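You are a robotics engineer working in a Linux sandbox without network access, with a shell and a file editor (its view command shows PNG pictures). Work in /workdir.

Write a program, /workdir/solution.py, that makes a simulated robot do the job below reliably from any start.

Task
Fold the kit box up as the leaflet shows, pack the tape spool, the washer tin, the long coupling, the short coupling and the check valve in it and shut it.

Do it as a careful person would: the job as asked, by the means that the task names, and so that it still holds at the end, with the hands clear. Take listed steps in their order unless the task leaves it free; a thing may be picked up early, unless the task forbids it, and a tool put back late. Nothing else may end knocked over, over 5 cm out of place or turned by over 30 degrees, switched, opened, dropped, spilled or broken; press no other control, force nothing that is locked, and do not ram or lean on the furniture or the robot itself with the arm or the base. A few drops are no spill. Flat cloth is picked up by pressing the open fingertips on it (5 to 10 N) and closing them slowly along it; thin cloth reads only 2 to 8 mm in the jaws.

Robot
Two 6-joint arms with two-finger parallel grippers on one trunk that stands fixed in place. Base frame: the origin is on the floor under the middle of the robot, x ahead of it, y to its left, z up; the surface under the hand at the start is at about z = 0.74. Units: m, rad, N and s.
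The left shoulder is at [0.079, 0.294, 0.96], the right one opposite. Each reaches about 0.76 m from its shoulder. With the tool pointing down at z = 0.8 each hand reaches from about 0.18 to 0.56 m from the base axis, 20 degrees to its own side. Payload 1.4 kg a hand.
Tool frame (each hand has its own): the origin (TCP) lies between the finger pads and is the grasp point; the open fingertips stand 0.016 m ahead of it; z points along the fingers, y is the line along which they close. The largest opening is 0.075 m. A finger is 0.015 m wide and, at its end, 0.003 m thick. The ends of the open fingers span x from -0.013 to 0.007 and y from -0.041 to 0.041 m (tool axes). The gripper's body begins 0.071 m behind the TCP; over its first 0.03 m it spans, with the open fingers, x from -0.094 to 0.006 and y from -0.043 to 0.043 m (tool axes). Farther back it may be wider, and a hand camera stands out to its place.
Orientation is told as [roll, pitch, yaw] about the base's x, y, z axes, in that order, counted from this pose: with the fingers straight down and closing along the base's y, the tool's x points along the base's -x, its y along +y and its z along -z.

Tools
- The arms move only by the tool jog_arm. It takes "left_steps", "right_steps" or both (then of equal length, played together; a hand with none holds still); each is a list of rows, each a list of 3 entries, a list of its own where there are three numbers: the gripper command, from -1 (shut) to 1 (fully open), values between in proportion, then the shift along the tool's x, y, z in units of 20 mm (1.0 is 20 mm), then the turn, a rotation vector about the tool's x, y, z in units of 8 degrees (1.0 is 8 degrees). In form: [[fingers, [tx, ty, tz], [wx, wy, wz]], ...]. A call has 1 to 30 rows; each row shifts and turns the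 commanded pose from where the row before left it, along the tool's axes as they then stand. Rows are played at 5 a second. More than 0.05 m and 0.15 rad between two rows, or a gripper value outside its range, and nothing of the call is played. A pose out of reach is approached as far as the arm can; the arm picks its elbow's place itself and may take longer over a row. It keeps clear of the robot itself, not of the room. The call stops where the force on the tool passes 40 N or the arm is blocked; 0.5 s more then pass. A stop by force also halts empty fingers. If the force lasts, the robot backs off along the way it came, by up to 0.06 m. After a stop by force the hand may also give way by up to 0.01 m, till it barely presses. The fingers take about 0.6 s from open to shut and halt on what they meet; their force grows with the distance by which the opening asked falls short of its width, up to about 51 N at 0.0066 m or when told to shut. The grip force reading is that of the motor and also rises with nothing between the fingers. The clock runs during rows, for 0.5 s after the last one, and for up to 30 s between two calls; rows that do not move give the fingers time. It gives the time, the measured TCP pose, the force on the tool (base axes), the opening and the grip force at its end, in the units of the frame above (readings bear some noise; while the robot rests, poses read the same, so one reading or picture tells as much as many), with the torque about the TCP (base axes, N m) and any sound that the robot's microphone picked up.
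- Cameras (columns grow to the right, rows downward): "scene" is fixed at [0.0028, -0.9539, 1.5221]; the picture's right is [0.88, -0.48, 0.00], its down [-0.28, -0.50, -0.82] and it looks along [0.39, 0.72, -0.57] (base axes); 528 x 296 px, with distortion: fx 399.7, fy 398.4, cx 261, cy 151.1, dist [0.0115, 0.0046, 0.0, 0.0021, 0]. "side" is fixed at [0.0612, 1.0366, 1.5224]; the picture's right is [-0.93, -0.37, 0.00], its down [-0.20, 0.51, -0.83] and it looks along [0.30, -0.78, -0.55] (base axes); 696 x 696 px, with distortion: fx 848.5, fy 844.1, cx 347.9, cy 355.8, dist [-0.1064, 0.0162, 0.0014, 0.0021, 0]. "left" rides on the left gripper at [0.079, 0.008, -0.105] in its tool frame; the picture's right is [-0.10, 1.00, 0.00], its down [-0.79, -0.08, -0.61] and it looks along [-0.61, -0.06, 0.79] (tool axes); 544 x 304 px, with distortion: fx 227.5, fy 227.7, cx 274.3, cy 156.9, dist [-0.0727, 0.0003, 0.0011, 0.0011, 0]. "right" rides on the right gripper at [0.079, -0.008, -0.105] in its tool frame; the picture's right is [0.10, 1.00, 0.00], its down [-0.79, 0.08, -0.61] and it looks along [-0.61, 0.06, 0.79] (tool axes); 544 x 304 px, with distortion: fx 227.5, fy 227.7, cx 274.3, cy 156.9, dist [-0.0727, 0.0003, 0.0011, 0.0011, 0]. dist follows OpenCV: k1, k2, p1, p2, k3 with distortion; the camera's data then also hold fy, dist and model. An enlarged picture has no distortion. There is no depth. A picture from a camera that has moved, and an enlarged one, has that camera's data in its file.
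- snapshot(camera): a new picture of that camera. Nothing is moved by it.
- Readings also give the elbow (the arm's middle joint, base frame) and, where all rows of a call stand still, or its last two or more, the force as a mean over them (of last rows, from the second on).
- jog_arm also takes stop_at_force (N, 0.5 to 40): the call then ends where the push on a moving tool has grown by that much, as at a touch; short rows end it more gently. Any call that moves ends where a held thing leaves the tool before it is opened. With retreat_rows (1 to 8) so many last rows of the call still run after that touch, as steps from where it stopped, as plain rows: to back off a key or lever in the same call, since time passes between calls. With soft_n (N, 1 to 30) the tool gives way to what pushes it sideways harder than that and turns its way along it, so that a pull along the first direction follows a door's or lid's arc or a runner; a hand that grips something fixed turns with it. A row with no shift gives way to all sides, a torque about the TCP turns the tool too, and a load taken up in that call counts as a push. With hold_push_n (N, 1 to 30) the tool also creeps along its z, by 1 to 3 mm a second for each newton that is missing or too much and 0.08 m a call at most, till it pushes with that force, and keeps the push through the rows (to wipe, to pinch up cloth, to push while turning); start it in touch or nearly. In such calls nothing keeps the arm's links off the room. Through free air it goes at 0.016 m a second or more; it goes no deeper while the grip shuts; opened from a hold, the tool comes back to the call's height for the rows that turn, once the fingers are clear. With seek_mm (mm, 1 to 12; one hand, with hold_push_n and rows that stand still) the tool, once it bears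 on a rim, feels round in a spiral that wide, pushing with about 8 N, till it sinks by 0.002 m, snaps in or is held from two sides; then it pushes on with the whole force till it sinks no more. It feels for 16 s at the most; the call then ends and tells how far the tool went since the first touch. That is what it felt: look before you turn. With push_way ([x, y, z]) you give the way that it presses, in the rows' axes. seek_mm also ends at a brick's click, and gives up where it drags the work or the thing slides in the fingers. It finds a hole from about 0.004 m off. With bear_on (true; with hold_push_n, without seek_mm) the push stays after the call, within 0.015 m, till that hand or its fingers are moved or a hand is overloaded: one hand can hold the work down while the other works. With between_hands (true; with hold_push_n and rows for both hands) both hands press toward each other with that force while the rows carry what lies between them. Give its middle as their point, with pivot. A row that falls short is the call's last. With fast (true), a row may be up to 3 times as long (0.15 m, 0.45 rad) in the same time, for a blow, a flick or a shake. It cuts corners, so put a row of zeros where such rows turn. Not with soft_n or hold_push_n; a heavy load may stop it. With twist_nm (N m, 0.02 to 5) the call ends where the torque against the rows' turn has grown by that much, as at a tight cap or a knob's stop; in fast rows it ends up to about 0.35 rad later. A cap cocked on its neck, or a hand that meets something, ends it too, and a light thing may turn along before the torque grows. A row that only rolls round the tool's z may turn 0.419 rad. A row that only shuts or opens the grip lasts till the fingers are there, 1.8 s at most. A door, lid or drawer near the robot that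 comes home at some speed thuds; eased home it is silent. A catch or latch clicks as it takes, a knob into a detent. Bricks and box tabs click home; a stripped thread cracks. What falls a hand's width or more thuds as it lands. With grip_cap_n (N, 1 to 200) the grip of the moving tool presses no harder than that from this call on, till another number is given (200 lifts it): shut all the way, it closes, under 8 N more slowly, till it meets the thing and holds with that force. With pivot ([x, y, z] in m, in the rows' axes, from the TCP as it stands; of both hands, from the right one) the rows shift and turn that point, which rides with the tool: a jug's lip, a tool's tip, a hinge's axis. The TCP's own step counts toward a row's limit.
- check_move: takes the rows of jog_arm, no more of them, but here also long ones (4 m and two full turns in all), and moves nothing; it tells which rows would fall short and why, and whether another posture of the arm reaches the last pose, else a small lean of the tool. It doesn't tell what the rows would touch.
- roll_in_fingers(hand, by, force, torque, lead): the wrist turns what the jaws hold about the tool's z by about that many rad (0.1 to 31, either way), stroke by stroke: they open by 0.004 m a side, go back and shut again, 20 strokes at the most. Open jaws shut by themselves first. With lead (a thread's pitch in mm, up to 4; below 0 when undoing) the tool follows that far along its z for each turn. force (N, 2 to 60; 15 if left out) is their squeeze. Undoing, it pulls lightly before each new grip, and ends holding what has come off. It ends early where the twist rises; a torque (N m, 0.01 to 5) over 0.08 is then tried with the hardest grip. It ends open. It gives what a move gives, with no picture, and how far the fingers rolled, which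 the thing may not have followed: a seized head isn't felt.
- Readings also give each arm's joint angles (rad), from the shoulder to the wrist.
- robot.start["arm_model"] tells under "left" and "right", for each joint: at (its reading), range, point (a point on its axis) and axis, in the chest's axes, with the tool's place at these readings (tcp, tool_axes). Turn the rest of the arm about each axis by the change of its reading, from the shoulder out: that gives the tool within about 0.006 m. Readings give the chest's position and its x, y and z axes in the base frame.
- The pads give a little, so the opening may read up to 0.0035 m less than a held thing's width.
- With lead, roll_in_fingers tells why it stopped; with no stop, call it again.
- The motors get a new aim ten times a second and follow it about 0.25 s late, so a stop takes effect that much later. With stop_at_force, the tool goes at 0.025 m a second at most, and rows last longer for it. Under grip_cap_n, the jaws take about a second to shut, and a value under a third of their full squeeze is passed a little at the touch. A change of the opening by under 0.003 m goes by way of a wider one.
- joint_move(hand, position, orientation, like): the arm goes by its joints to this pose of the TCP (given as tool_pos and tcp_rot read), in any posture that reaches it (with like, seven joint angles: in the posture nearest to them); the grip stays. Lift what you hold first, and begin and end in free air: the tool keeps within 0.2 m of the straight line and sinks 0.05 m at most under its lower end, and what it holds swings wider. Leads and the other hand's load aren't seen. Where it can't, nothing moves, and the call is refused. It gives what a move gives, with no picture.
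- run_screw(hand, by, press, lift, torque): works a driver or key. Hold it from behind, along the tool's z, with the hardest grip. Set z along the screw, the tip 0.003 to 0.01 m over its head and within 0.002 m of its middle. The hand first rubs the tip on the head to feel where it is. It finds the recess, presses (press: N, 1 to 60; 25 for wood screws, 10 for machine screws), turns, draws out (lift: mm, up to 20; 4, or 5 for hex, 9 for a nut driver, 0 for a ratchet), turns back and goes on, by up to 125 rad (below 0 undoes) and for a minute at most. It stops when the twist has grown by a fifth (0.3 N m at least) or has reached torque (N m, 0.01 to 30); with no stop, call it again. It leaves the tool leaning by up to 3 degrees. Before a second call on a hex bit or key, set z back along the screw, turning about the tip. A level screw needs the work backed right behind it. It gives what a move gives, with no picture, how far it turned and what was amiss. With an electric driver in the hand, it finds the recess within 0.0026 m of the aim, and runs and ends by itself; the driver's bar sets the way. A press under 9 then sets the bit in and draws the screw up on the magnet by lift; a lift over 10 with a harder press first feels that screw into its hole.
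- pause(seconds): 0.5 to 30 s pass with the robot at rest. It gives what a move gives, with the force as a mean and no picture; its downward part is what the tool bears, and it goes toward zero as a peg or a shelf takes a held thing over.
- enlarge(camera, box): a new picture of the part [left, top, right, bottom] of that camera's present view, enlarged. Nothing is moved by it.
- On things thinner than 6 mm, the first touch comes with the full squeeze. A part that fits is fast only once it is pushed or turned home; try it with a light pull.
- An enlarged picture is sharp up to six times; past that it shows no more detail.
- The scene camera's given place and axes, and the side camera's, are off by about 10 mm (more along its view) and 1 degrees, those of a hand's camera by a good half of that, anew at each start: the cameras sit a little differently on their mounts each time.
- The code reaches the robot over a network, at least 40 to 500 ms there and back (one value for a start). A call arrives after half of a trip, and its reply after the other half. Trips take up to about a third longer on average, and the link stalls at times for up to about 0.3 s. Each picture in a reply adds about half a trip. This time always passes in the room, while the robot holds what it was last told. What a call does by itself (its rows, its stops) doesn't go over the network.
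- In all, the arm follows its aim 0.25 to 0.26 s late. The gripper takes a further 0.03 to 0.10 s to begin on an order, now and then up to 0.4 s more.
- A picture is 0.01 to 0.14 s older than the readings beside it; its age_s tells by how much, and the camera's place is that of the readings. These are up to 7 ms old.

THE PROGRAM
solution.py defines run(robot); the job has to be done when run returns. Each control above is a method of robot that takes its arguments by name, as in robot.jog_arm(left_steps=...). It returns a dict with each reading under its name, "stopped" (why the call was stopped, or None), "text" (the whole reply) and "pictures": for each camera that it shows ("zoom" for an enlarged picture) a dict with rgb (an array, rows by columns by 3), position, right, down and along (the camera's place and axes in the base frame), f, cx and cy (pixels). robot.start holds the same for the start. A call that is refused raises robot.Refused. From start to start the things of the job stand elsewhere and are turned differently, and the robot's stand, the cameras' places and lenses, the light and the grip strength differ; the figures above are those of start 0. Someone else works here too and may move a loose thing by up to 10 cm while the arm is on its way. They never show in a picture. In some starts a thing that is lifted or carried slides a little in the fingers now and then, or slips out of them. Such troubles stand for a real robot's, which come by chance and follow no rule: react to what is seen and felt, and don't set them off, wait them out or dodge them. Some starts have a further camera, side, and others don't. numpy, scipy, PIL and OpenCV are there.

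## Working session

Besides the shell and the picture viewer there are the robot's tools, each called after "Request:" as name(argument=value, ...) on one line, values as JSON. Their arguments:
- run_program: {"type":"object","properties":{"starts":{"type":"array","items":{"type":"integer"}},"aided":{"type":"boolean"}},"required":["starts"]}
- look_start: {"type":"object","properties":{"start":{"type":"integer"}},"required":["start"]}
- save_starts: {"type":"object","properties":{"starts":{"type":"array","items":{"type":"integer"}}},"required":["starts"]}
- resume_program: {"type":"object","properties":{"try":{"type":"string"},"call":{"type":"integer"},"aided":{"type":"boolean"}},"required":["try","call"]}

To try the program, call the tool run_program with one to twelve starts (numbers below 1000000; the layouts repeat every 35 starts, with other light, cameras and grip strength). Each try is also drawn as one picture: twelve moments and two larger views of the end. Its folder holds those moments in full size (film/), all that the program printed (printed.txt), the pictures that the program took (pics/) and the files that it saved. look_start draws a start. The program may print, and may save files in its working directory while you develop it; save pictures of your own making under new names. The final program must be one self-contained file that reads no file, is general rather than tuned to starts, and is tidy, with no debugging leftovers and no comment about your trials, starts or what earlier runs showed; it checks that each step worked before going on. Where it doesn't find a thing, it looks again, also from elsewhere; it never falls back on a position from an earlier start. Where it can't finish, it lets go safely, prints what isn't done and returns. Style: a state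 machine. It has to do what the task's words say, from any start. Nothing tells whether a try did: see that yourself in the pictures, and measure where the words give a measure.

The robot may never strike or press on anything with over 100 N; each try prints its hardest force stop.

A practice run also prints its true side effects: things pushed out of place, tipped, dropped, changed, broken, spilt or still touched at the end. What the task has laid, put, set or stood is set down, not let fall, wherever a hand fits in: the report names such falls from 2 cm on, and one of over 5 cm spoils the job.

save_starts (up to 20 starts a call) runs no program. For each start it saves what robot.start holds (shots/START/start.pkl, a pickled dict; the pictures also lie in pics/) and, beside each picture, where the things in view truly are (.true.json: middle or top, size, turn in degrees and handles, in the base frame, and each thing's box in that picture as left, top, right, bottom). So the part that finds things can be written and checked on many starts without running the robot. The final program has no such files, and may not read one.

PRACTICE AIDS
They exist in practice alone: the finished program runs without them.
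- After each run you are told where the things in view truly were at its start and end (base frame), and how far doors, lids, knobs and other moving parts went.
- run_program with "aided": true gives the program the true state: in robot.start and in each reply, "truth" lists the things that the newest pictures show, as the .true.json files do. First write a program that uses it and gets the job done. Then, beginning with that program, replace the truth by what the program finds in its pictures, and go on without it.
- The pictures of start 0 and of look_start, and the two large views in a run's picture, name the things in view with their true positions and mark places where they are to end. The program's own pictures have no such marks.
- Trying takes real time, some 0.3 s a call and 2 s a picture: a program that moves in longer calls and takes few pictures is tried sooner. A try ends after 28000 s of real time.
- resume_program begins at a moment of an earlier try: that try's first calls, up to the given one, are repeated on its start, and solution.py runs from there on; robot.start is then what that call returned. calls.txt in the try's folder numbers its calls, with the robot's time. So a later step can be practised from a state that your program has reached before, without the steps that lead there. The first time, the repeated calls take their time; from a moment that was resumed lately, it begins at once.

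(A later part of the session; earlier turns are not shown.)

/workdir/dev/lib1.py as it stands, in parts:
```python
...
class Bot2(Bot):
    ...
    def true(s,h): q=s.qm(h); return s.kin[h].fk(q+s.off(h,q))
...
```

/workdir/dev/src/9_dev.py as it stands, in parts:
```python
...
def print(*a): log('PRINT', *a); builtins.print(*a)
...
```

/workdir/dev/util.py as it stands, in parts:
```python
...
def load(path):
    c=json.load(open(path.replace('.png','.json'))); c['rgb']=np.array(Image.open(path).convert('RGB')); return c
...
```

```bash
cd /workdir; ls dev dev/src; wc -l dev/src/*; grep -n "parking\|is_in_the_way\|PARK" dev/src/*.py
```

```text
dev:
build.py
cal.py
drift.py
dry.py
ds.pkl
ds.py
e1.py
e10.py
e11.py
e12.py
e13.py
e14.py
e15.py
e16.py
e17.py
e18.py
e19.py
e2.py
e20.py
e21.py
e22.py
e23.py
e24.py
e25.py
e26.py
e27.py
e3.py
e30.py
e31.py
e32.py
e33.py
e34.py
e35.py
e36.py
e37.py
e38.py
e39.py
e4.py
e40.py
e41.py
e42.py
e43.py
e44.py
e45.py
e5.py
e50.py
e51.py
e52.py
e53.py
e54.py
e6.py
e7.py
e8.py
e9.py
end.py
final.py
final_v1.py
final_v2.py
final_v3.py
hand.py
last.sh
lay.py
lg.py
lib0.py
lib1.py
lib2.py
mk.py
off.py
offs.py
p.py
pin.py
rk.py
sh.py
src
src_064
util.py

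dev/src:
1_motion.py
2_vision.py
2b_parts.py
3_job.py
4_states.py
9_dev.py
   493 dev/src/1_motion.py
   379 dev/src/2_vision.py
   204 dev/src/2b_parts.py
   844 dev/src/3_job.py
   270 dev/src/4_states.py
    85 dev/src/9_dev.py
  2275 total
dev/src/3_job.py:753:            leans, choose_place = BACK_LEANS, self.parking_place
dev/src/3_job.py:806:    def parking_place(self, part, arm):
dev/src/3_job.py:823:    def is_in_the_way(self, part):
dev/src/4_states.py:50:        in_the_way = [part for part in self.parts if self.is_in_the_way(part)]
dev/src/4_states.py:53:            self.transfer(freest, self.parking_place)
```

Request:
save_starts(starts=[32,33,34])

```text
shots/32: start.pkl, pics/000_scene.true.json, pics/000_right.true.json, pics/000_left.true.json, pics/000_side.true.json
shots/33: start.pkl, pics/000_scene.true.json, pics/000_right.true.json, pics/000_left.true.json, pics/000_side.true.json
shots/34: start.pkl, pics/000_scene.true.json, pics/000_right.true.json, pics/000_left.true.json, pics/000_side.true.json
```

```bash
cd /workdir; sed -n 560,844p dev/src/3_job.py
```

```text
            driver.go(front, *backing)
            driver.go(rear, lifting(50, 25, 0), *upright, stride=15)
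        driver.go(rear, *map(lowering, (25, 40, 50, 62)))

    def tuck_flap(self):
        """Push the flap in behind the front wall and shut the lid.

        The rear hand straddles the lid's crease: one finger backs the box, the other sets how
        far the lid stands open.
        """
        def at_flap(y, z, push=0, press=0, tilt=-22):
            return box.aim((0, y, z), (0, 10, tilt), flap_tip, force=(0, push, -press), opening=0)

        def at_back(y, z, tilt=34, push=0, press=0):
            return box.aim((0, y, z), (0, 10, tilt), back_tip, force=(0, -push, -press),
                           torque=(0.066 * press, 0, 0), opening=FULL_OPENING)

        def slope():
            """How steeply the lid stands open under the rear hand's upper finger."""
            _, y, z = self.felt(rear, np.multiply(back_tip, (1, -1, 1))) - self.felt(rear, back_tip) * (0, 1, 0)
            return np.degrees(np.arctan2(z - 55.4, -y - 3))

        def depth():
            """How far the front fingertips are inside the front wall's inner face."""
            return self.felt(front, flap_tip)[1] - self.felt(rear, back_tip)[1] + 148

        driver, box, front, rear = self.driver, self.box, self.front, self.rear
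        flap_tip, back_tip = (TIP[0], 3, TIP[2]), (TIP[0], FULL_OPENING / 2, TIP[2])
        driver.go(front, at_flap(-118, 46, tilt=-32), at_flap(-123, 128, tilt=-32), at_flap(-62, 132, tilt=-32))
        driver.go(front, at_flap(-62, 114, tilt=-32), at_flap(-66, 100, 0.3, 1, -32), stride=8)
        driver.go(rear, box.aim((0, 0, 135), (0, 10, 25)), at_back(95, 110), at_back(92, 60), at_back(88, 40))
        driver.settle(rear)
        driver.go(rear, at_back(82, 40, press=1))
        driver.go(front, at_flap(-62, 114), at_flap(-64, 135), at_flap(-120, 125))
        for extra in (3, 6, 9):
            driver.move({front: [at_flap(-112, 68 + 2 * extra)], rear: [at_back(82, 40, 34 + extra, press=1)]})
            driver.settle(front)
            log('  before tuck', slope(), self.felt(front, flap_tip), self.felt(rear, back_tip))
            driver.photograph(front)  # DEV
            for y, z, push in ((-90, 67, 0.5), (-82, 63, 1.5), (-72, 61, 2.5), (-64, 61, 3), (-58, 61, 3.5),
                               (-56, 61, 4.5), (-56, 61, 5.5)):
                driver.move({front: [at_flap(y, z + extra, push)], rear: [at_back(81, 40, 34 + extra, push, 2)]}, 6)
                log('  tuck', round(slope()), round(depth()), self.felt(front, flap_tip).round(), self.felt(rear, back_tip).round())
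                if depth() > 7:
                    break
            if depth() > 4:
                break
        else:
            raise Setback("the flap won't go in")
        driver.photograph(front)  # DEV
        y, squeeze = min(y, -59), min(push, 4)
        for share in np.arange(1, 12) / 5:      # the squeeze eases, since its friction holds the lid up
            height, tilt = 40 - 10 * min(share, 1), 34 - 14 * min(share, 1)
            push = np.interp(share, (1, 1.9), (squeeze, 0))
            driver.move({front: [at_flap(y, 56 - 6 * share, push, 1)],
                         rear: [at_back(81, height, tilt, push, 2 + 7.5 * share)]}, 6, 0.03)
            log('  down', round(slope()), round(depth()), self.felt(front, flap_tip).round(), self.felt(rear, back_tip).round())
            if slope() < 9:
                break
        if slope() > 18:
            raise Setback("the lid won't go down")
        driver.photograph(front)  # DEV
        driver.move({front: [at_flap(-72, 62)], rear: [at_back(83, height, tilt, 0, 4)]}, 6)
        driver.go(front, at_flap(-88, 68), at_flap(-80, 105), at_flap(-52, 100), at_flap(-52, 85))
        driver.move({front: [at_flap(-54, 54, 0, 6)], rear: [at_back(95, 70)]}, 10)
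        driver.go(front, at_flap(-54, 54, 0, 9), stride=10)
        log('  pressed', self.felt(front, flap_tip))
        driver.go(front, at_flap(-54, 56), at_flap(-54, 80), at_flap(-100, 160), stride=10)
        driver.go(rear, at_back(170, 170))


# ---------------------------------------------------------------- moving the parts

LEANS = -5, 5, 14, 22, 30, 36, 42
BACK_LEANS = -22, -29, -36      # these reach a part that is close to the trunk, but not into the box


class Packer(Folder):
    """The hand movements that pick up and set down the parts."""

    def room(self, aim, opening, part):
        """How far the hand stays from the table, the raised panels and the other parts."""
        hulls = hand_hulls(opening)
        points = apply(aim.tool, np.vstack([np.linspace(first, second, 6) for hull in hulls
                                            for first, second in itertools.combinations(hull, 2)]))
        gaps = [3 * apply(aim.tool, hulls[-1])[:, 2].min()]
        for other in self.parts:
            if other is not part and other.place is not None:
                aside = np.linalg.norm(points[:, :2] - other.place, axis=1) - other.extent
                gaps.append(np.maximum(aside, points[:, 2] - other.height).min())
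        edges = self.box.edges()
        gaps.append(cKDTree(points).query(edges[edges[:, 2] > 25])[0].min(initial=np.inf) - 4)
        return min(gaps)

    def choose_attitude(self, arm, part, place, opening, leans, heading=None):
        """The best (yaw, lean) to hold the part at a place, or None if it is out of reach."""
        outward = np.degrees(np.arctan2(*(place - arm.points[0, :2])[::-1]))
        turns = range(-100, 101, 20) if heading is None else [
            wrap(heading + turn - outward) for turn in (0, 90, 180, 270, -20, 20, 160, 200)]
        options = []
        for turn, lean in itertools.product(turns, leans):
            if place[0] > 520 and (lean < 20 or abs(turn) > 60):
                continue
            grasp = Grasp(place, part.grip_height, outward + turn, lean)
            leeway = min(arm.leeway(grasp.aim(opening=opening)), arm.leeway(grasp.hover(opening)))
            if leeway > 0.03:
                along = 0 if heading is None else abs(cos_sin(outward + turn - heading)[1])
                options.append((min(self.room(grasp.aim(), opening, part), 10) + 30 * min(leeway, 0.15)
                                - abs(turn) / 50 - abs(lean - 14) / 12 - 6 * along, grasp))
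        return max(options, key=lambda option: option[0])[1] if options else None

    def pull_closer(self, arm, part):
        """Draw in a part that is too far off to grasp, with the shut fingers laid on its far rim."""
        def aim(beyond, lift, press=0):
            return Frame().aim(np.r_[part.place, part.height + lift] + beyond * way,
                               (outward - 90 * arm.side, 0, -tilt * arm.side), (-5, 0, TIP[2]),
                               force=-press * (UP + way / 2), opening=0)

        driver, expected, way = self.driver, part.place, np.r_[part.place - arm.points[0, :2], 0]
        outward, distance = np.degrees(np.arctan2(way[1], way[0])), np.linalg.norm(way)
        way, stroke = way / distance, np.clip(distance - 625, 35, 90)
        for overlap, tilt in itertools.product((11, 6, 1, -4, -9), (46, 52, 58)):
            rim = part.extent + overlap
            if arm.leeway(aim(rim + 4, -3)) > 0.02:
                break
        else:
            part.lose()
            raise Setback(f"the {part.name} is out of reach")
        driver.travel(arm, aim(-50, 50))
        if not self.see_close(arm, part) or np.linalg.norm(part.place - expected) > 4:
            return
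        driver.go(arm, aim(-20, 20), aim(rim, 14))
        driver.settle(arm)
        driver.go(arm, aim(rim, -3), aim(rim - 4, -3, 2), stride=5)
        log('  pull', tilt, rim, apply(arm.tool, TIP))
        driver.go(arm, aim(rim - stroke, -3, 2), stride=5)
        log('  pulled', apply(arm.tool, TIP))
        driver.go(arm, aim(rim - stroke, 20), aim(-stroke, 70))
        part.place = part.place - stroke * way[:2]

    def see_close(self, arm, part):
        """Take a part's place from a close view; returns whether it was about where expected."""
        picture = self.driver.photograph(arm)
        patch = Patch(picture, part.place)
        score, place = patch.match(part, part.heading, 25) if patch.in_view else (0, None)
        log('  close-up', part.name, round(score, 2), place)
        twins = [other for other in self.parts if other is not part and other.radius == part.radius and other.sure]
        if score < part.match_to_confirm or any(np.linalg.norm(twin.place - place) < 15 for twin in twins):
            part.lose()
            self.note_parts([picture], [part])
            return False
        part.place, part.sure, part.misses = place, True, []
        return True

    def approach(self, part):
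        """Hover over a part with open fingers and see it from there; returns arm and grasp."""
        for _ in range(8):
            if not self.find_lost_parts():
                break
            arm = self.driver.arms[int(part.place[1] < 0)]
            self.go_home(self.driver.other(arm))
            opening = min(FULL_OPENING, 2 * part.extent + 24)
            leans = LEANS if part.place[0] > 250 else ()
            grasp = (self.choose_attitude(arm, part, part.place, opening, leans, part.heading)
                     or self.choose_attitude(arm, part, part.place, opening, BACK_LEANS))
            if grasp is None:
                self.pull_closer(arm, part)
                continue
            self.driver.travel(arm, grasp.hover(opening))
            if self.see_close(arm, part) and np.linalg.norm(part.place - grasp.place) < 10:
                grasp.place = part.place
                return arm, grasp
        if part.tries and part.misses and self.is_inside(part, part.misses[0][0], -25):
            part.place, part.packed = part.misses[0][0], True
            raise Setback(f"the {part.name} went into the box, but can't be made out there")
        raise Setback(f"the {part.name} can't be made out")

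    def pick(self, arm, part, grasp):
        self.driver.go(arm, grasp.aim(part.height + 6), stride=15)
        self.driver.go(arm, grasp.aim(8), grasp.aim(3), stride=10)
        self.driver.settle(arm)
        self.driver.go(arm, grasp.aim(), *[grasp.aim(opening=0)] * 6, grip=25)
        log('  grip', part.name, arm.gap, arm.squeeze)
        if not 1.1 * part.radius < arm.gap < 2 * part.extent + 8:
            self.driver.go(arm, *[grasp.aim(opening=2 * part.extent + 20)] * 3, grasp.hover(), grip=FULL_GRIP)
            raise Setback(f"the {part.name} isn't in the fingers")

    def transfer(self, part, choose_place):
        """Pick a part up and set it down at the (x, y, z) that choose_place(part, arm) gives."""
        driver = self.driver
        arm, source = self.approach(part)
        leans = LEANS
        if source.axes[1] in BACK_LEANS:
            leans, choose_place = BACK_LEANS, self.parking_place
        *place, floor = choose_place(part, arm)
        goal = self.choose_attitude(arm, part, np.array(place), 2 * part.radius + 14, leans)
        if goal is None:
            raise Setback(f"there is no way to set the {part.name} down")
        goal.height += floor
        stages = [Grasp(source.place + share * (goal.place - source.place), source.height,
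                        *(source.axes + share * (goal.axes - source.axes))) for share in np.linspace(0, 1, 13)]
        self.pick(arm, part, source)
        part.place = None
        lifts = driver.lifts([stage.aim().tool for stage in stages], arm.gap).clip(18)
        try:
            driver.go(arm, source.aim(lifts[0]),
                      *[Aim(clear_of_trunk(stage.aim(lift).tool)) for stage, lift in zip(stages[1:], lifts[1:])],
                      carrying=True, stride=25)
            driver.go(arm, goal.aim(18), stride=12, carrying=True)
            driver.settle(arm)
            for lift in (11, 5, 0):         # a part that has slid in the fingers touches down early
                driver.go(arm, goal.aim(lift, force=-2 * UP * (not lift)), stride=6)
                if arm.load[2] > 15:
                    break
        except Setback:
            part.place, part.sure = apply(arm.tool, TIP)[:2], False
            raise
        part.place, part.packed = goal.place, floor > 0
        if part.heading is not None:
            part.heading += goal.axes[0] - source.axes[0]
        lift = max(0, apply(arm.tool, TIP)[2] - goal.height - 2)
        driver.go(arm, goal.aim(lift), *[goal.aim(lift, opening=arm.gap + 14)] * 3, goal.aim(max(lifts[-1], 60)),
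                  grip=FULL_GRIP)

    def missing_inside(self):
        """The parts that neither hand's camera sees in the box."""
        missing = self.parts
        for arm in (self.rear, self.front):
            if missing:
                frame = Frame(self.box.x, self.box.y, 0, arm.side)
                self.go_home(self.driver.other(arm))
                self.driver.travel(arm, frame.aim((0, 0, 0), (-95, -5, -10), 125 * UP, opening=FULL_OPENING))
                picture = self.driver.photograph(arm)
                missing = [part for part in missing if not self.shows_inside(picture, part)]
        return missing

    def shows_inside(self, picture, part):
        """Whether the part's place looks more like the part than like bare card."""
        patch = Patch(picture, part.place)
        log('  inside', part.name, patch.in_view and round(patch.match(part, part.heading, 15)[0], 2))
        return patch.in_view and patch.match(part, part.heading, 15)[0] > -0.3

    def distance_to_others(self, part, place):
        return min(np.linalg.norm(other.place - place) - other.extent - part.extent
                   for other in self.parts if other is not part)

    def parking_place(self, part, arm):
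        places = [np.array([x, y * arm.side]) for y in (385, 420, 455)
                  for x in np.arange(max(300, self.table_edge + 60), 520, 20)]
        return *max(places, key=lambda place: min(self.distance_to_others(part, place), 55)
                    - np.linalg.norm(place - part.place) / 20), 0

    def packing_place(self, part, arm):
        shifts = sorted(itertools.product(range(-120, 121, 4), range(-80, 81, 4)), key=np.linalg.norm)
        for spot in np.add(shifts, part.slot):
            place = self.box.world((*spot, CARD))
            if self.is_inside(part, place[:2], 2) and self.distance_to_others(part, place[:2]) > 6:
                return place
        raise Setback(f"there is no room for the {part.name}")

    def is_inside(self, part, place, margin=0):
        return (np.abs(self.box.local((*place, 0))[:2] - (0, 2)) + part.extent + margin < (78, 58)).all()

    def is_in_the_way(self, part):
        edges = self.box.edges()
        return (not part.sure or (part.place[0] < 680 and abs(part.place[1]) < 355)
                or np.linalg.norm(edges[:, :2] - part.place, axis=1).min() < 50)


class Grasp:
    """A place and attitude (yaw, lean) of the fingertips at a part."""

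    def __init__(self, place, height, *axes):
        self.place, self.height, self.axes = place, height, np.array(axes, float)

    def aim(self, lift=0, **details):
        """The aim `lift` higher; a hand that leans far draws back as it rises."""
        yaw, lean = self.axes
        back = np.array(cos_sin(yaw)) * lift * np.interp(lean, (-36, -5, 25, 40), (-0.8, 0, 0, 0.5))
        return Frame().aim((*(self.place - back), self.height + lift), self.axes, **details)

    def hover(self, opening=None):
        return self.aim(85, opening=opening)
```

```bash
cd /workdir; cat dev/src/4_states.py
```

```text
# ---------------------------------------------------------------- the job

# Presses, as (angle, force) on the way. The ears resist the side walls until they have bent.
FIRST_WALL_PRESS = [(90, 4), (110, 4), (125, 6), (140, 7), (150, 10), (160, 16), (160, 24)]
WALL_PRESS = [(90, 1.5), (110, 3), (125, 5), (140, 7), (150, 10), (160, 16), (160, 24)]
WING_PRESS = [(90, 4), (110, 4.5), (125, 5.5), (140, 6), (170, 7), (170, 10)]
FLAP_PRESS = [(90, 4), (105, 4.5)]       # leaves the flap springy enough to hold the lid shut
STARTED = 19                            # the angle from which a fingertip can raise a panel
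ROLLED = dict(front=90, top=85, inner=95)
UNROLLED = [dict(front=50, top=0, inner=0), dict(front=52, top=56, inner=61)]
SHUT = dict(back=88, lid=93, flap=87)
SPRUNG_OPEN = [dict(back=50, lid=5, flap=55), dict(back=55, lid=45, flap=55), dict(back=88, lid=55, flap=55)]


class State(enum.Enum):
    """The steps of the job in their order, each with the tries that it may take."""

    SURVEY = "finding the box and the parts", 3
    CLEAR = "clearing room to fold", 16
    CREASE_SIDES = "creasing the side walls", 20
    FOLD_SIDES = "standing the side walls up", 9
    FOLD_EARS = "folding the ears in", 6
    CREASE_FRONT = "creasing the front wall", 5
    ROLL_FRONT = "rolling the front wall over", 4
    CREASE_LID = "creasing the lid's wings and flap", 26
    FOLD_LID = "standing the lid's wings and flap up", 6
    CREASE_BACK = "creasing the back wall", 8
    PACK = "packing the parts", 18
    CHECK = "checking the contents", 5
    SHUT = "shutting the lid", 5
    PRESS_HOME = "pressing the front wall home", 3
    DONE = "", 0


class Job(Packer):
    """The state machine. Each state's method does one piece of work and names the next state."""

    def __init__(self, robot):
        super().__init__(robot)
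        self.tries = dict.fromkeys(State, 0)
        self.disturbed = False

    def on_survey(self):
        self.survey()
        return State.CLEAR

    def on_clear(self):
        if not self.find_lost_parts():
            raise Setback("a part is nowhere to be seen")
        in_the_way = [part for part in self.parts if self.is_in_the_way(part)]
        if in_the_way:
            freest = max(in_the_way, key=lambda part: (min(part.place[0], 245), abs(part.place[1]) - part.place[0]))
            self.transfer(freest, self.parking_place)
            return State.CLEAR
        self.look()
        return State.CREASE_SIDES

    def crease_and_look(self, name, *pinch):
        expected = 0.65 * self.box.angles[name] + 15
        self.unsure = {name: (0, expected + 15)}
        if self.crease(*pinch):
            self.box.angles[name] = expected
        self.look()

    def on_crease_sides(self):
        if self.box.angles["side", NEAR] < STARTED:
            self.bring(-125, least_x=max(378, self.table_edge + 154), tolerance=22)
            self.crease_and_look(("side", NEAR), self.front, (-142.2, 0), (1, 0), 90, 8, 73)
        elif self.box.angles["side", FAR] < STARTED:
            self.bring(-120, most_x=412)
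            self.crease_and_look(("side", FAR), self.front, (142.2, -20), (-1, 0), 90, 8, 73)
        else:
            return State.FOLD_SIDES
        return State.CREASE_SIDES

    def on_fold_sides(self):
        low = [name for name in SIDES if self.box.angles[name] < 85]
        if not low:
            return State.FOLD_EARS
        if min(self.box.angles[name] for name in low) < 10:
            return State.CREASE_SIDES
        self.bring(-110, least_x=374, tolerance=28)
        with self.holding_down(self.rear, (-10, 58), 21):
            for name in low:
                self.unsure |= {name: (0, 110)} | {ear: (-50, 30) for ear in EARS if ear[1] == name[1]}
                fresh, far = self.box.angles[name] < 70, name[1] == FAR
                presses = [FIRST_WALL_PRESS] * int(fresh) + [WALL_PRESS] * (2 if far or not fresh else 1)
                self.push_over(self.front, name, -50, 42 if far else 38, (90, 5, 3 * far), presses)
                self.box.angles[name] = 88
        self.look()
        return State.FOLD_SIDES

    def on_fold_ears(self):
        least = {-1: 55, 1: 89 - 3 * self.tries[State.FOLD_EARS]}
        out = [name for name in EARS if self.box.angles[name] < least[name[2]]]
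        if not out:
            return State.CREASE_FRONT
        self.bring(-10)
        for sy, arm in ((-1, self.front), (1, self.rear)):
            if any(name[2] == sy for name in out):
                self.go_home(arm)
                with self.holding_down(self.driver.other(arm), (0, -112 * sy), 13):
                    for name in out:
                        if name[2] == sy:
                            self.unsure[name] = -50, 90
                            self.fold_ear(arm, name)
        self.look()
        return State.FOLD_EARS

    def on_crease_front(self):
        if self.box.angles["front"] > 14:
            return State.ROLL_FRONT
        self.bring(-25, tolerance=35)
        self.unsure = {"front": (0, 45)}
        self.carry_by_wall(self.usual_place(-40), tipping=55)
        self.box.angles["front"] = 21
        self.look()
        return State.CREASE_FRONT

    def on_roll_front(self):
        self.bring(-40)
        self.unsure = {"front": (10, 100)}
        self.mishaps = [*UNROLLED, ROLLED]
        with self.holding_down(self.rear, (-10, 45), 20):
            self.roll_front_wall()
        self.box.angles.update(ROLLED)
        self.look()
        if self.box.angles["front"] < 80:
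            raise Setback("the front wall has sprung back")
        self.press_wall_top()
        return State.CREASE_LID

    def on_crease_lid(self):
        if self.box.angles["wing", NEAR] < STARTED:
            self.bring(-40, least_x=max(372, self.table_edge + 146), tolerance=25)
            self.crease_and_look(("wing", NEAR), self.rear, (-130, 214), (1, 0), -90, 0, 65)
        elif self.box.angles["wing", FAR] < STARTED:
            self.bring(-40, tolerance=25)
            self.crease_and_look(("wing", FAR), self.rear, (130, 214), (-1, 0), -90, 12, 65)
        elif self.box.angles["flap"] < STARTED:
            self.bring(-40, tolerance=25)
            self.crease_and_look("flap", self.rear, (15, 313.3), (0, -1), 0, 0, 65)
        else:
            return State.FOLD_LID
        return State.CREASE_LID

    def on_fold_lid(self):
        low = [name for name in LID_RIMS if self.box.angles[name] < (46 if name == "flap" else 87)]
        if not low:
            return State.CREASE_BACK
        if min(self.box.angles[name] for name in low) < 10:
            return State.CREASE_LID
        self.bring(-40, tolerance=25)
        with self.holding_down(self.front, (0, 142), 21):
            for name in low:
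                self.unsure[name] = 0, 110
                if name == "flap":
                    self.push_over(self.rear, name, 0, 30, (0, 10), [FLAP_PRESS])
                else:
                    self.push_over(self.rear, name, 219, 30, (-90, 22), [WING_PRESS])
                self.box.angles[name] = 56 if name == "flap" else 93
        self.look()
        return State.FOLD_LID

    def on_crease_back(self):
        if self.box.angles["front"] < 75:
            return State.ROLL_FRONT
        if self.box.angles["back"] > 7:
            self.press_wall_top()       # a grip on the front wall loosens its tabs
            return State.PACK
        self.bring(-25, tolerance=25)
        self.unsure = {"back": (0, 40)}
        self.mishaps = UNROLLED
        self.carry_by_wall(self.usual_place(-35), tipping=-54)
        self.box.angles["back"] = 17
        self.look()
        return State.CREASE_BACK

    def on_pack(self):
        waiting = [part for part in self.parts if not part.packed]
        if not waiting:
            return State.CHECK
        part = min(waiting, key=lambda part: part.tries // 3)
        part.tries += 1
        self.transfer(part, self.packing_place)
        return State.PACK

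    def on_check(self):
        if not all(part.packed for part in self.parts):
            return State.PACK
        for part in self.missing_inside():
            try:
                self.approach(part)
            except Setback as setback:
                print(f"While checking the contents: {setback}.")
            part.packed = part.place is not None and self.is_inside(part, part.place, -25)
        self.look()
        return State.SHUT if all(part.packed for part in self.parts) else State.PACK

    def on_shut(self):
        if self.box.lid_angle > 170:
            return State.PRESS_HOME
        if self.box.lid_angle < 100:
            self.bring(-45, tolerance=25)
        self.unsure = {"lid": (0, 95), "back": (0, 95)}
        self.mishaps = [*SPRUNG_OPEN, SHUT]
        self.raise_lid()
        self.tuck_flap()
        self.box.angles.update(SHUT)
        self.look()
        if self.box.lid_angle < 170:
            raise Setback("the lid has sprung open")
        return State.PRESS_HOME

    def on_press_home(self):
        self.unsure = {"lid": (0, 95), "back": (0, 95)}
        self.mishaps = SPRUNG_OPEN
        self.press_wall_top()
        self.look()
        return State.DONE if self.box.lid_angle > 170 else State.SHUT

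    def let_go(self):
        """Stop pressing, set down what a hand holds, open the fingers and lift both hands."""
        def insist(arm, aims):
            for attempt in range(6):
                arm.relax()
                with contextlib.suppress(Setback):
                    return self.driver.go(arm, *aims(attempt), stride=12, grip=FULL_GRIP)

        def raised(tool, attempt):
            upright = (0.5, 0, 1)[attempt % 3]
            way = upright * UP - (1 - upright) * tool[:3, 2]
            return Aim(clear_of_trunk(pose(max(0, 110 - tool[2, 3]) * way) @ tool))

        for arm in self.driver.arms:
            insist(arm, lambda _: [Aim(arm.tool)])
        for arm in self.driver.arms:
            if arm.gap > 14 and arm.squeeze > 8 and not arm.opening:
                insist(arm, lambda _: [Aim(pose(min(0, 6 - apply(arm.tool, TIP)[2]) * UP) @ arm.tool)])
            opening = min(FULL_OPENING, arm.gap + 20 * (arm.gap > 1))
            insist(arm, lambda _: [Aim(arm.tool, opening=opening)] * 3)
            insist(arm, lambda attempt: [raised(arm.tool, attempt)])

    def step(self, state):
        """Run one state; after a setback, let go, stay in it and begin with a look."""
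        try:
            if self.disturbed:
                self.look()
                self.disturbed = False
            return getattr(self, "on_" + state.name.lower())()
        except Setback as setback:
            print(f"While {state.value[0]}: {setback}.")
        self.let_go()
        self.disturbed = state is not State.SURVEY
        return state

    def work(self, state=State.SURVEY):
        while self.tries[state] < state.value[1]:
            self.tries[state] += 1
            state = self.step(state)
        with contextlib.suppress(Setback):
            for arm in self.driver.arms:
                self.go_home(arm)
        left = list(State)[list(State).index(state):-1]
        print("Not done: " + "; ".join(step.value[0] for step in left) + "." if left
              else "The box is folded, packed and shut.")


def run(robot):
    Job(robot).work()
```

```bash
cd /workdir; cat dev/dry.py; ls; ls runs 2>/dev/null | tail -15; grep -n "def edges" -A25 dev/src/2_vision.py
```

```text
"""kinematic dry run: python dev/dry.py start edge [verbose]"""
import sys; sys.path.insert(0,'/workdir/dev')
exec(open('/workdir/dev/off.py').read())
import hand as H
from scipy.spatial import ConvexHull
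Job.step=_step
def truth_of(s):
    tr={}
    for f in glob.glob(f'/workdir/shots/{s}/pics/*.true.json'):
        j=json.load(open(f))
        for t in (j if isinstance(j,list) else j['things']): tr[t['name']]=t
    return tr
class Fake:
    class Refused(Exception): pass
PATH={}; WORST={}; ROWS={}; CUR=[None]
_lead=Arm.lead
def lead(s,j,w): PATH.setdefault(s,[]).append((s.true_pose(j),s.opening,j)); return _lead(s,j,w)
Arm.lead=lead
def who():
    n=[f.name for f in traceback.extract_stack() if f.name not in ('who','note','play','move','mv','go','settle','__enter__','__exit__')]
    return n[-2]+'>'+n[-1]
def note(kind,v,extra=''):
    k=(CUR[0],who(),kind)
    if k not in WORST or v<WORST[k][0]: WORST[k]=(round(v),extra)
def m(T): T=T.copy(); T[:3,3]/=1000; return T
_move=Driver.move
def mv(s,ways,*a,**k):
    PATH.clear(); _move(s,ways,*a,**k)
    P={arm:PATH.get(arm) or [(arm.target,arm.opening,arm.wanted)] for arm in s.arms}
    free=who().endswith('travel')
    for i in range(max(map(len,P.values()))):
        (A,wa,ja),(B,wb,jb)=[P[arm][min(i,len(P[arm])-1)] for arm in s.arms]
        if np.linalg.norm((A-B)[:3,3])<420:
            g=H.gap(m(A),round(wa/10)*10,m(B),round(wb/10)*10)
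            if g[0]<14: note('hands',g[0],g[1:])
        for arm,T,w,j in zip(s.arms,(A,B),(wa,wb),(ja,jb)):
            if arm not in ways: continue
            hs=hand_hulls(w); c=apply(T,np.vstack(hs))
            x=c[c[:,2]<200,0].min(initial=999)
            if x<176: note('trunk',x)
            z=apply(T,np.vstack(hs[-4:]))[:,2].min()
            if z<6: note('table',z)
            l=min((j-arm.limits[:,0]).min(),(arm.limits[:,1]-j).min())
            if l<0.04: note('limit',l*1000,(arm.name,j.round(2)))
            if c[:,0].max()>590 and CUR[0] not in('CLEAR','PACK'): note('far',-c[:,0].max())
            if free and JOB.box is not None and c[:,2].min()<230:
                e=carry(JOB.box.panel_poses()[EDGE_PANELS],EDGE_POINTS)
                d=H.cloud(round(w/10)*10)[2].query(apply(inverse(T),e)/1000,distance_upper_bound=.03)[0].min()*1000
                if d<14: note('box',d,(arm.name,T[:3,3].round()))
                for p in JOB.parts:
                    if p.place is not None:
                        d=H.cloud(round(w/10)*10)[2].query(apply(inverse(T),[(*p.place,p.height)])/1000,distance_upper_bound=.05)[0].min()*1000
                        if d<20: note('part',d,p.name)
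Driver.move=mv
def play(s,plans,count,grip):
    ROWS[CUR[0]]=ROWS.get(CUR[0],0)+count*.2+.9
    for arm,rows in plans.items():
        last=arm.command
        for c,o in rows[:count]:
            six=difference(last,c); last=c
            assert np.linalg.norm(six[:3])<49.9 and np.linalg.norm(six[3:])<.1499
        arm.command=last; arm.joints=arm.wanted; arm.tool=arm.target; arm.reported=arm.forward(arm.joints)[0]
        w=who(); arm.squeeze=10
        arm.gap=max(arm.opening,45 if w.endswith('>crease') else 30 if 'pick' in w or 'transfer' in w else 8.5 if 'raise_lid' in w or CUR[0]=='CREASE_BACK' and 'bring' not in w else 2.2 if 'ear' in w or 'by_wall' in w else 0)
        if 'pick' in w and 'valve' in JOB.cur.name: arm.gap=19
    s.clicks=2
Driver.play=play
class DryJob(Job):
    def survey(s):
        s.box=None
        for arm in s.driver.arms: s.go_home(arm)
        for arm in s.driver.arms:
            list(s.view_table(arm)); s.box=true_box(TR); n=len(list(s.view_blank(arm))); s.go_home(arm)
            if n<9: print('views',n)
        s.rear,s.front=s.driver.arms[::s.box.mirror]; s.table_edge=EDGE
        for p in s.parts: p.sure=True; p.place=1000*np.array(TR[p.name]['centre'][:2])
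        if os.environ.get('TIN'): s.parts[1].place=np.array(eval(os.environ['TIN']),float)
    def measure(s,*a,**k):
        if CUR[0]=='CREASE_SIDES': pass
        return True
    def glance(s,arm): pass
    def shows_inside(s,*a): return True
    def see_close(s,arm,part): s.cur=part; return True
    def pull_closer(s,arm,part): super().pull_closer(arm,part); print('pulled',part.name,part.place)
    def step(s,state):
        CUR[0]=state.name
        try: return getattr(s,'on_'+state.name.lower())()
        except Setback as e: print('SETBACK',state.name,e,[f.name+':'+str(f.lineno) for f in traceback.extract_tb(e.__traceback__)][1:5]); return State.DONE
Driver.photograph=lambda s,arm:None
def log(*a): pass
class Patch:
    in_view=False
    def __init__(s,*a): pass
for spec in sys.argv[1:]:
    S,EDGE=map(int,spec.split(':')); TR=truth_of(S); WORST.clear(); ROWS.clear()
    r=Fake(); r.start=pickle.load(open(f'/workdir/shots/{S}/start.pkl','rb')); t=time.time()
    print('=====',spec); JOB=DryJob(r); JOB.work()
    for k,v in WORST.items(): print('  ',*k,*v)
    print('  sim s',round(sum(ROWS.values())),{k[:9]:round(v) for k,v in ROWS.items()} if spec==sys.argv[1] else '','real',round(time.time()-t))
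dev
pics
runs
shots
solution.py
start0
087_start28
087_start29
087_start30
088_start32
088_start33
088_start34
088_start55
088_start57
088_start58
088_start59
088_start61
088_start62
088_start63
088_start64
088_start65
102:    def edges(self):
103-        return carry(self.panel_poses()[EDGE_PANELS], EDGE_POINTS)
104-
105-    def solids(self):
106-        return [apply(*pair) for pair in zip(self.panel_poses(), PANEL_SOLIDS)]
107-
108-
109-# ---------------------------------------------------------------- seeing
110-
111-class Picture:
112-    """An undistorted hand camera picture, balanced so that the table is grey.
113-
114-    The tint is the ratio of red to blue in the camera's greys; unless it is given, the picture
115-    has to show more table than card.
116-    """
117-
118-    FOCAL, CENTRE, SIZE = 220.0, np.array([320.0, 186.0]), (640, 360)
119-
120-    def __init__(self, raw, camera, blockers, tint):
121-        self.camera = camera
122-        lens = np.array([[raw["f"], 0, raw["cx"]], [0, raw.get("fy", raw["f"]), raw["cy"]], [0, 0, 1]])
123-        ideal = np.array([[self.FOCAL, 0, self.CENTRE[0]], [0, self.FOCAL, self.CENTRE[1]], [0, 0, 1]])
124-        columns, rows = cv2.initUndistortRectifyMap(
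125-            lens, np.array(raw.get("dist", np.zeros(5)), float), None, ideal, self.SIZE, cv2.CV_32FC1)
126-        height, width = raw["rgb"].shape[:2]
127-        hidden = cv2.dilate(self.silhouette(blockers), np.ones((13, 21), np.uint8))
```

View /workdir/shots/34/pics/000_side.png

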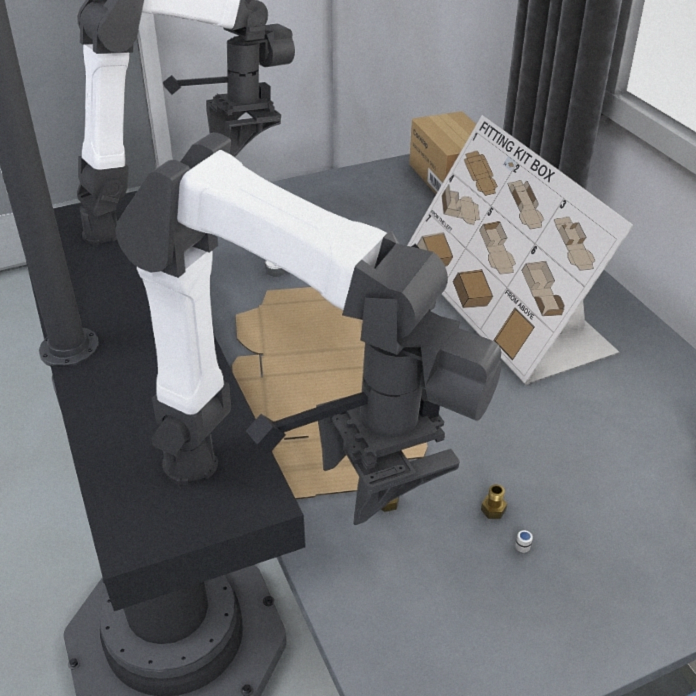

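```bash
cd /workdir; python - <<'E'
import json,glob
for s in (34,):
    tr={}
    for f in glob.glob(f'shots/{s}/pics/*.true.json'):
        j=json.load(open(f))
        for t in (j if isinstance(j,list) else j['things']): tr[t['name']]=t
    for k,t in tr.items(): print(k,{a:b for a,b in t.items() if a not in('name','box')})
E
ls runs/088_start34; ls runs/088_start34/film; cat runs/088_start34/printed.txt; sed -n 1,104p dev/src/2_vision.py
```

```text
kit box {'centre': [0.303, -0.148, 0.741], 'size': [0.183, 0.153, 0.003], 'yaw': -16.0, 'tilt': 0, 'foot_top_z': [0.74, 0.743]}
tape spool {'centre': [0.37, 0.307, 0.748], 'size': [0.052, 0.049, 0.017], 'yaw': -112.0, 'tilt': 0, 'foot_top_z': [0.74, 0.757]}
kit box inside {'top': [0.304, -0.147, 0.743], 'size': [0.156, 0.116], 'yaw': -16.0}
washer tin {'centre': [0.359, 0.23, 0.75], 'size': [0.042, 0.042, 0.02], 'yaw': 103.0, 'tilt': 0, 'foot_top_z': [0.74, 0.76]}
long coupling {'centre': [0.437, -0.439, 0.761], 'size': [0.03, 0.035, 0.043], 'yaw': -115.0, 'tilt': 0, 'foot_top_z': [0.74, 0.783]}
short coupling {'centre': [0.308, -0.368, 0.754], 'size': [0.03, 0.035, 0.029], 'yaw': 142.0, 'tilt': 0, 'foot_top_z': [0.74, 0.769]}
check valve {'centre': [0.44, -0.509, 0.752], 'size': [0.021, 0.021, 0.024], 'yaw': 141.0, 'tilt': 0, 'foot_top_z': [0.74, 0.764]}
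kit box lid flap {'centre': [0.382, 0.133, 0.741], 'handles': [[0.385, 0.146, 0.741]], 'moves': 'turns', 'axis': [0.96, -0.27, 0.0], 'pivot': [0.376, 0.112, 0.741], 'now': 0.0, 'shut_open': [90.0, 0.0]}
kit box inner wall {'centre': [0.26, -0.302, 0.741], 'handles': [[0.256, -0.319, 0.741]], 'moves': 'turns', 'axis': [-0.96, 0.27, 0.0], 'pivot': [0.267, -0.278, 0.741], 'now': -0.0, 'shut_open': [90.0, 0.0]}
kit box wall top {'centre': [0.268, -0.275, 0.741], 'moves': 'turns', 'axis': [-0.96, 0.27, 0.0], 'pivot': [0.269, -0.271, 0.741], 'now': -0.0, 'shut_open': [90.0, 0.0]}
kit box left lid wing {'centre': [0.255, 0.075, 0.741], 'handles': [[0.243, 0.091, 0.741]], 'moves': 'turns', 'axis': [0.27, 0.96, 0.0], 'pivot': [0.273, 0.067, 0.741], 'now': 0.0, 'shut_open': [90.0, 0.0]}
kit box front wall {'centre': [0.276, -0.247, 0.741], 'moves': 'turns', 'axis': [-0.96, 0.27, 0.0], 'pivot': [0.283, -0.222, 0.741], 'now': -0.0, 'shut_open': [90.0, 0.0]}
kit box lid {'centre': [0.357, 0.043, 0.741], 'moves': 'turns', 'axis': [0.96, -0.27, 0.0], 'pivot': [0.337, -0.026, 0.741], 'now': 0.0, 'shut_open': [90.0, 0.0]}
kit box left front ear {'centre': [0.163, -0.216, 0.741], 'handles': [[0.167, -0.24, 0.741]], 'moves': 'turns', 'axis': [-0.96, 0.27, 0.0], 'pivot': [0.17, -0.187, 0.741], 'now': -0.0, 'shut_open': [90.0, 0.0]}
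kit box right front ear {'centre': [0.388, -0.279, 0.741], 'handles': [[0.378, -0.299, 0.741]], 'moves': 'turns', 'axis': [-0.96, 0.27, 0.0], 'pivot': [0.397, -0.251, 0.741], 'now': -0.0, 'shut_open': [90.0, 0.0]}
kit box right lid wing {'centre': [0.46, 0.018, 0.741], 'handles': [[0.478, 0.025, 0.741]], 'moves': 'turns', 'axis': [-0.27, -0.96, 0.0], 'pivot': [0.441, 0.02, 0.741], 'now': 0.0, 'shut_open': [90.0, 0.0]}
calls.txt
film
film.png
pics
printed.txt
solution.py
00_0s.png
01_25s.png
02_54s.png
03_72s.png
04_99s.png
05_141s.png
06_175s.png
07_220s.png
08_275s.png
09_327s.png
10_408s.png
11_494s.png
Not done: clearing room to fold; creasing the side walls; standing the side walls up; folding the ears in; creasing the front wall; rolling the front wall over; creasing the lid's wings and flap; standing the lid's wings and flap up; creasing the back wall; packing the parts; checking the contents; shutting the lid; pressing the front wall home.
# ---------------------------------------------------------------- the box

CARD = 3.0
WALL = 51.0             # height of the walls
FLAP = 43.0             # width of the lid's wings and flap
HALF_X, HALF_Y = 91.5, 76.5
LID_START, LID_END, WING_X = 127.5, 270.5, 86.9


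def describe_blank():
    """Hinges (parent, point, axis) and panel outlines of the flat blank.

    The origin is the middle of the base, y points to the lid and x away from the robot.
    """
    def rectangle(x0, x1, y0, y1):
        return [(x0, y0), (x1, y0), (x1, y1), (x0, y1)]

    hinges = {"front": ("base", (0, -HALF_Y), (-1, 0)), "top": ("front", (0, -127.5), (-1, 0)),
              "inner": ("top", (0, -134.2), (-1, 0)), "back": ("base", (0, HALF_Y), (1, 0)),
              "lid": ("back", (0, LID_START), (1, 0)), "flap": ("lid", (0, LID_END), (1, 0))}
    panels = [("base", rectangle(-HALF_X, HALF_X, -HALF_Y, HALF_Y)),
              ("front", rectangle(-93, 93, -127.5, -HALF_Y)),
              ("top", rectangle(-89.5, 89.5, -134.2, -127.5)),
              ("inner", [(-86.5, -182.5), (86.5, -182.5), (89, -134.2), (-89, -134.2)]),
              ("back", rectangle(-91.3, 91.3, HALF_Y, LID_START)),
              ("lid", rectangle(-88, 88, LID_START, LID_END)),
              ("flap", [(-82.5, LID_END), (82.5, LID_END), (70.5, 313.3), (-70.5, 313.3)])]
    wing = [(WING_X, 134), (96, 136), (104.5, 141.5), (113, 151), (121.5, 164), (130, 181),
            (130, 247), (WING_X, 264.4)]
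    ear = [(95.2, 73), (141, 73), (141, 112), (131, 132), (95.2, 132)]
    for sx in (-1, 1):
        hinges["side", sx] = ("base", (sx * HALF_X, 0), (0, -sx))
        hinges["wing", sx] = ("lid", (sx * WING_X, 0), (0, -sx))
        panels += [(("side", sx), rectangle(sx * HALF_X, sx * 142.2, -73.7, 73.7)),
                   (("wing", sx), np.multiply(wing, (sx, 1))),
                   ("inner", rectangle(sx * 34, sx * 68, -185.7, -175))]
        for sy in (-1, 1):
            hinges["ear", sx, sy] = (("side", sx), (0, sy * 73), (sy, 0))
            panels.append((("ear", sx, sy), np.multiply(ear, (sx, sy))))
    return hinges, [(name, np.c_[outline, np.full(len(outline), CARD / 2)])
                    for name, outline in panels]


def sample_edges(spacing=5):
    """Panel number, point and direction of samples along all panel edges."""
    samples = []
    for number, (_, outline) in enumerate(PANELS):
        for first, second in zip(outline, np.roll(outline, -1, axis=0)):
            length = np.linalg.norm(second - first)
            count = int(length / spacing) if length > 9 else 0
            samples += [(number, first + (second - first) * (i + 0.5) / count,
                         (second - first) / length) for i in range(count)]
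    return [np.array(column) for column in zip(*samples)]


HINGES, PANELS = describe_blank()
EDGE_PANELS, EDGE_POINTS, EDGE_DIRECTIONS = sample_edges()
PANEL_MIDDLES = np.array([outline.mean(axis=0) for _, outline in PANELS])
PANEL_SOLIDS = [np.vstack([outline - UP * CARD / 2, outline + UP * CARD / 2])
                for _, outline in PANELS]


def fold(name, *angles):
    """Where a panel lies in the box's axes, given the hinge angles from the base out to it."""
    if not angles:
        return np.eye(4)
    parent, point, axis = HINGES[name]
    return fold(parent, *angles[:-1]) @ about(np.r_[point, CARD / 2], (*axis, 0), angles[-1])


class Box(Frame):
    """Place and hinge angles of the box as last seen."""

    def __init__(self, *place):
        super().__init__(*place)
        self.angles = dict.fromkeys(HINGES, 0.0)

    @property
    def lid_angle(self):
        """0 when the lid lies flat on the table, 180 when it is shut."""
        return self.angles["back"] + self.angles["lid"]

    def changed(self, names, values):
        """A copy with another x, y and yaw (the first values) and other angles."""
        result = self.bent(dict(zip(names, values[3:])))
        result.x, result.y, result.yaw = values[:3]
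        return result

    def bent(self, angles):
        """A copy with some other angles."""
        result = copy.copy(self)
        result.angles = {**self.angles, **angles}
        return result

    def panel_poses(self):
        poses = {"base": self.transform}
        for name, (parent, _, _) in HINGES.items():
            angle = self.angles[name]
            poses[name] = poses[parent] @ fold(name, angle) if angle else poses[parent]
        return np.array([poses[name] for name, _ in PANELS])

    def edges(self):
        return carry(self.panel_poses()[EDGE_PANELS], EDGE_POINTS)
```

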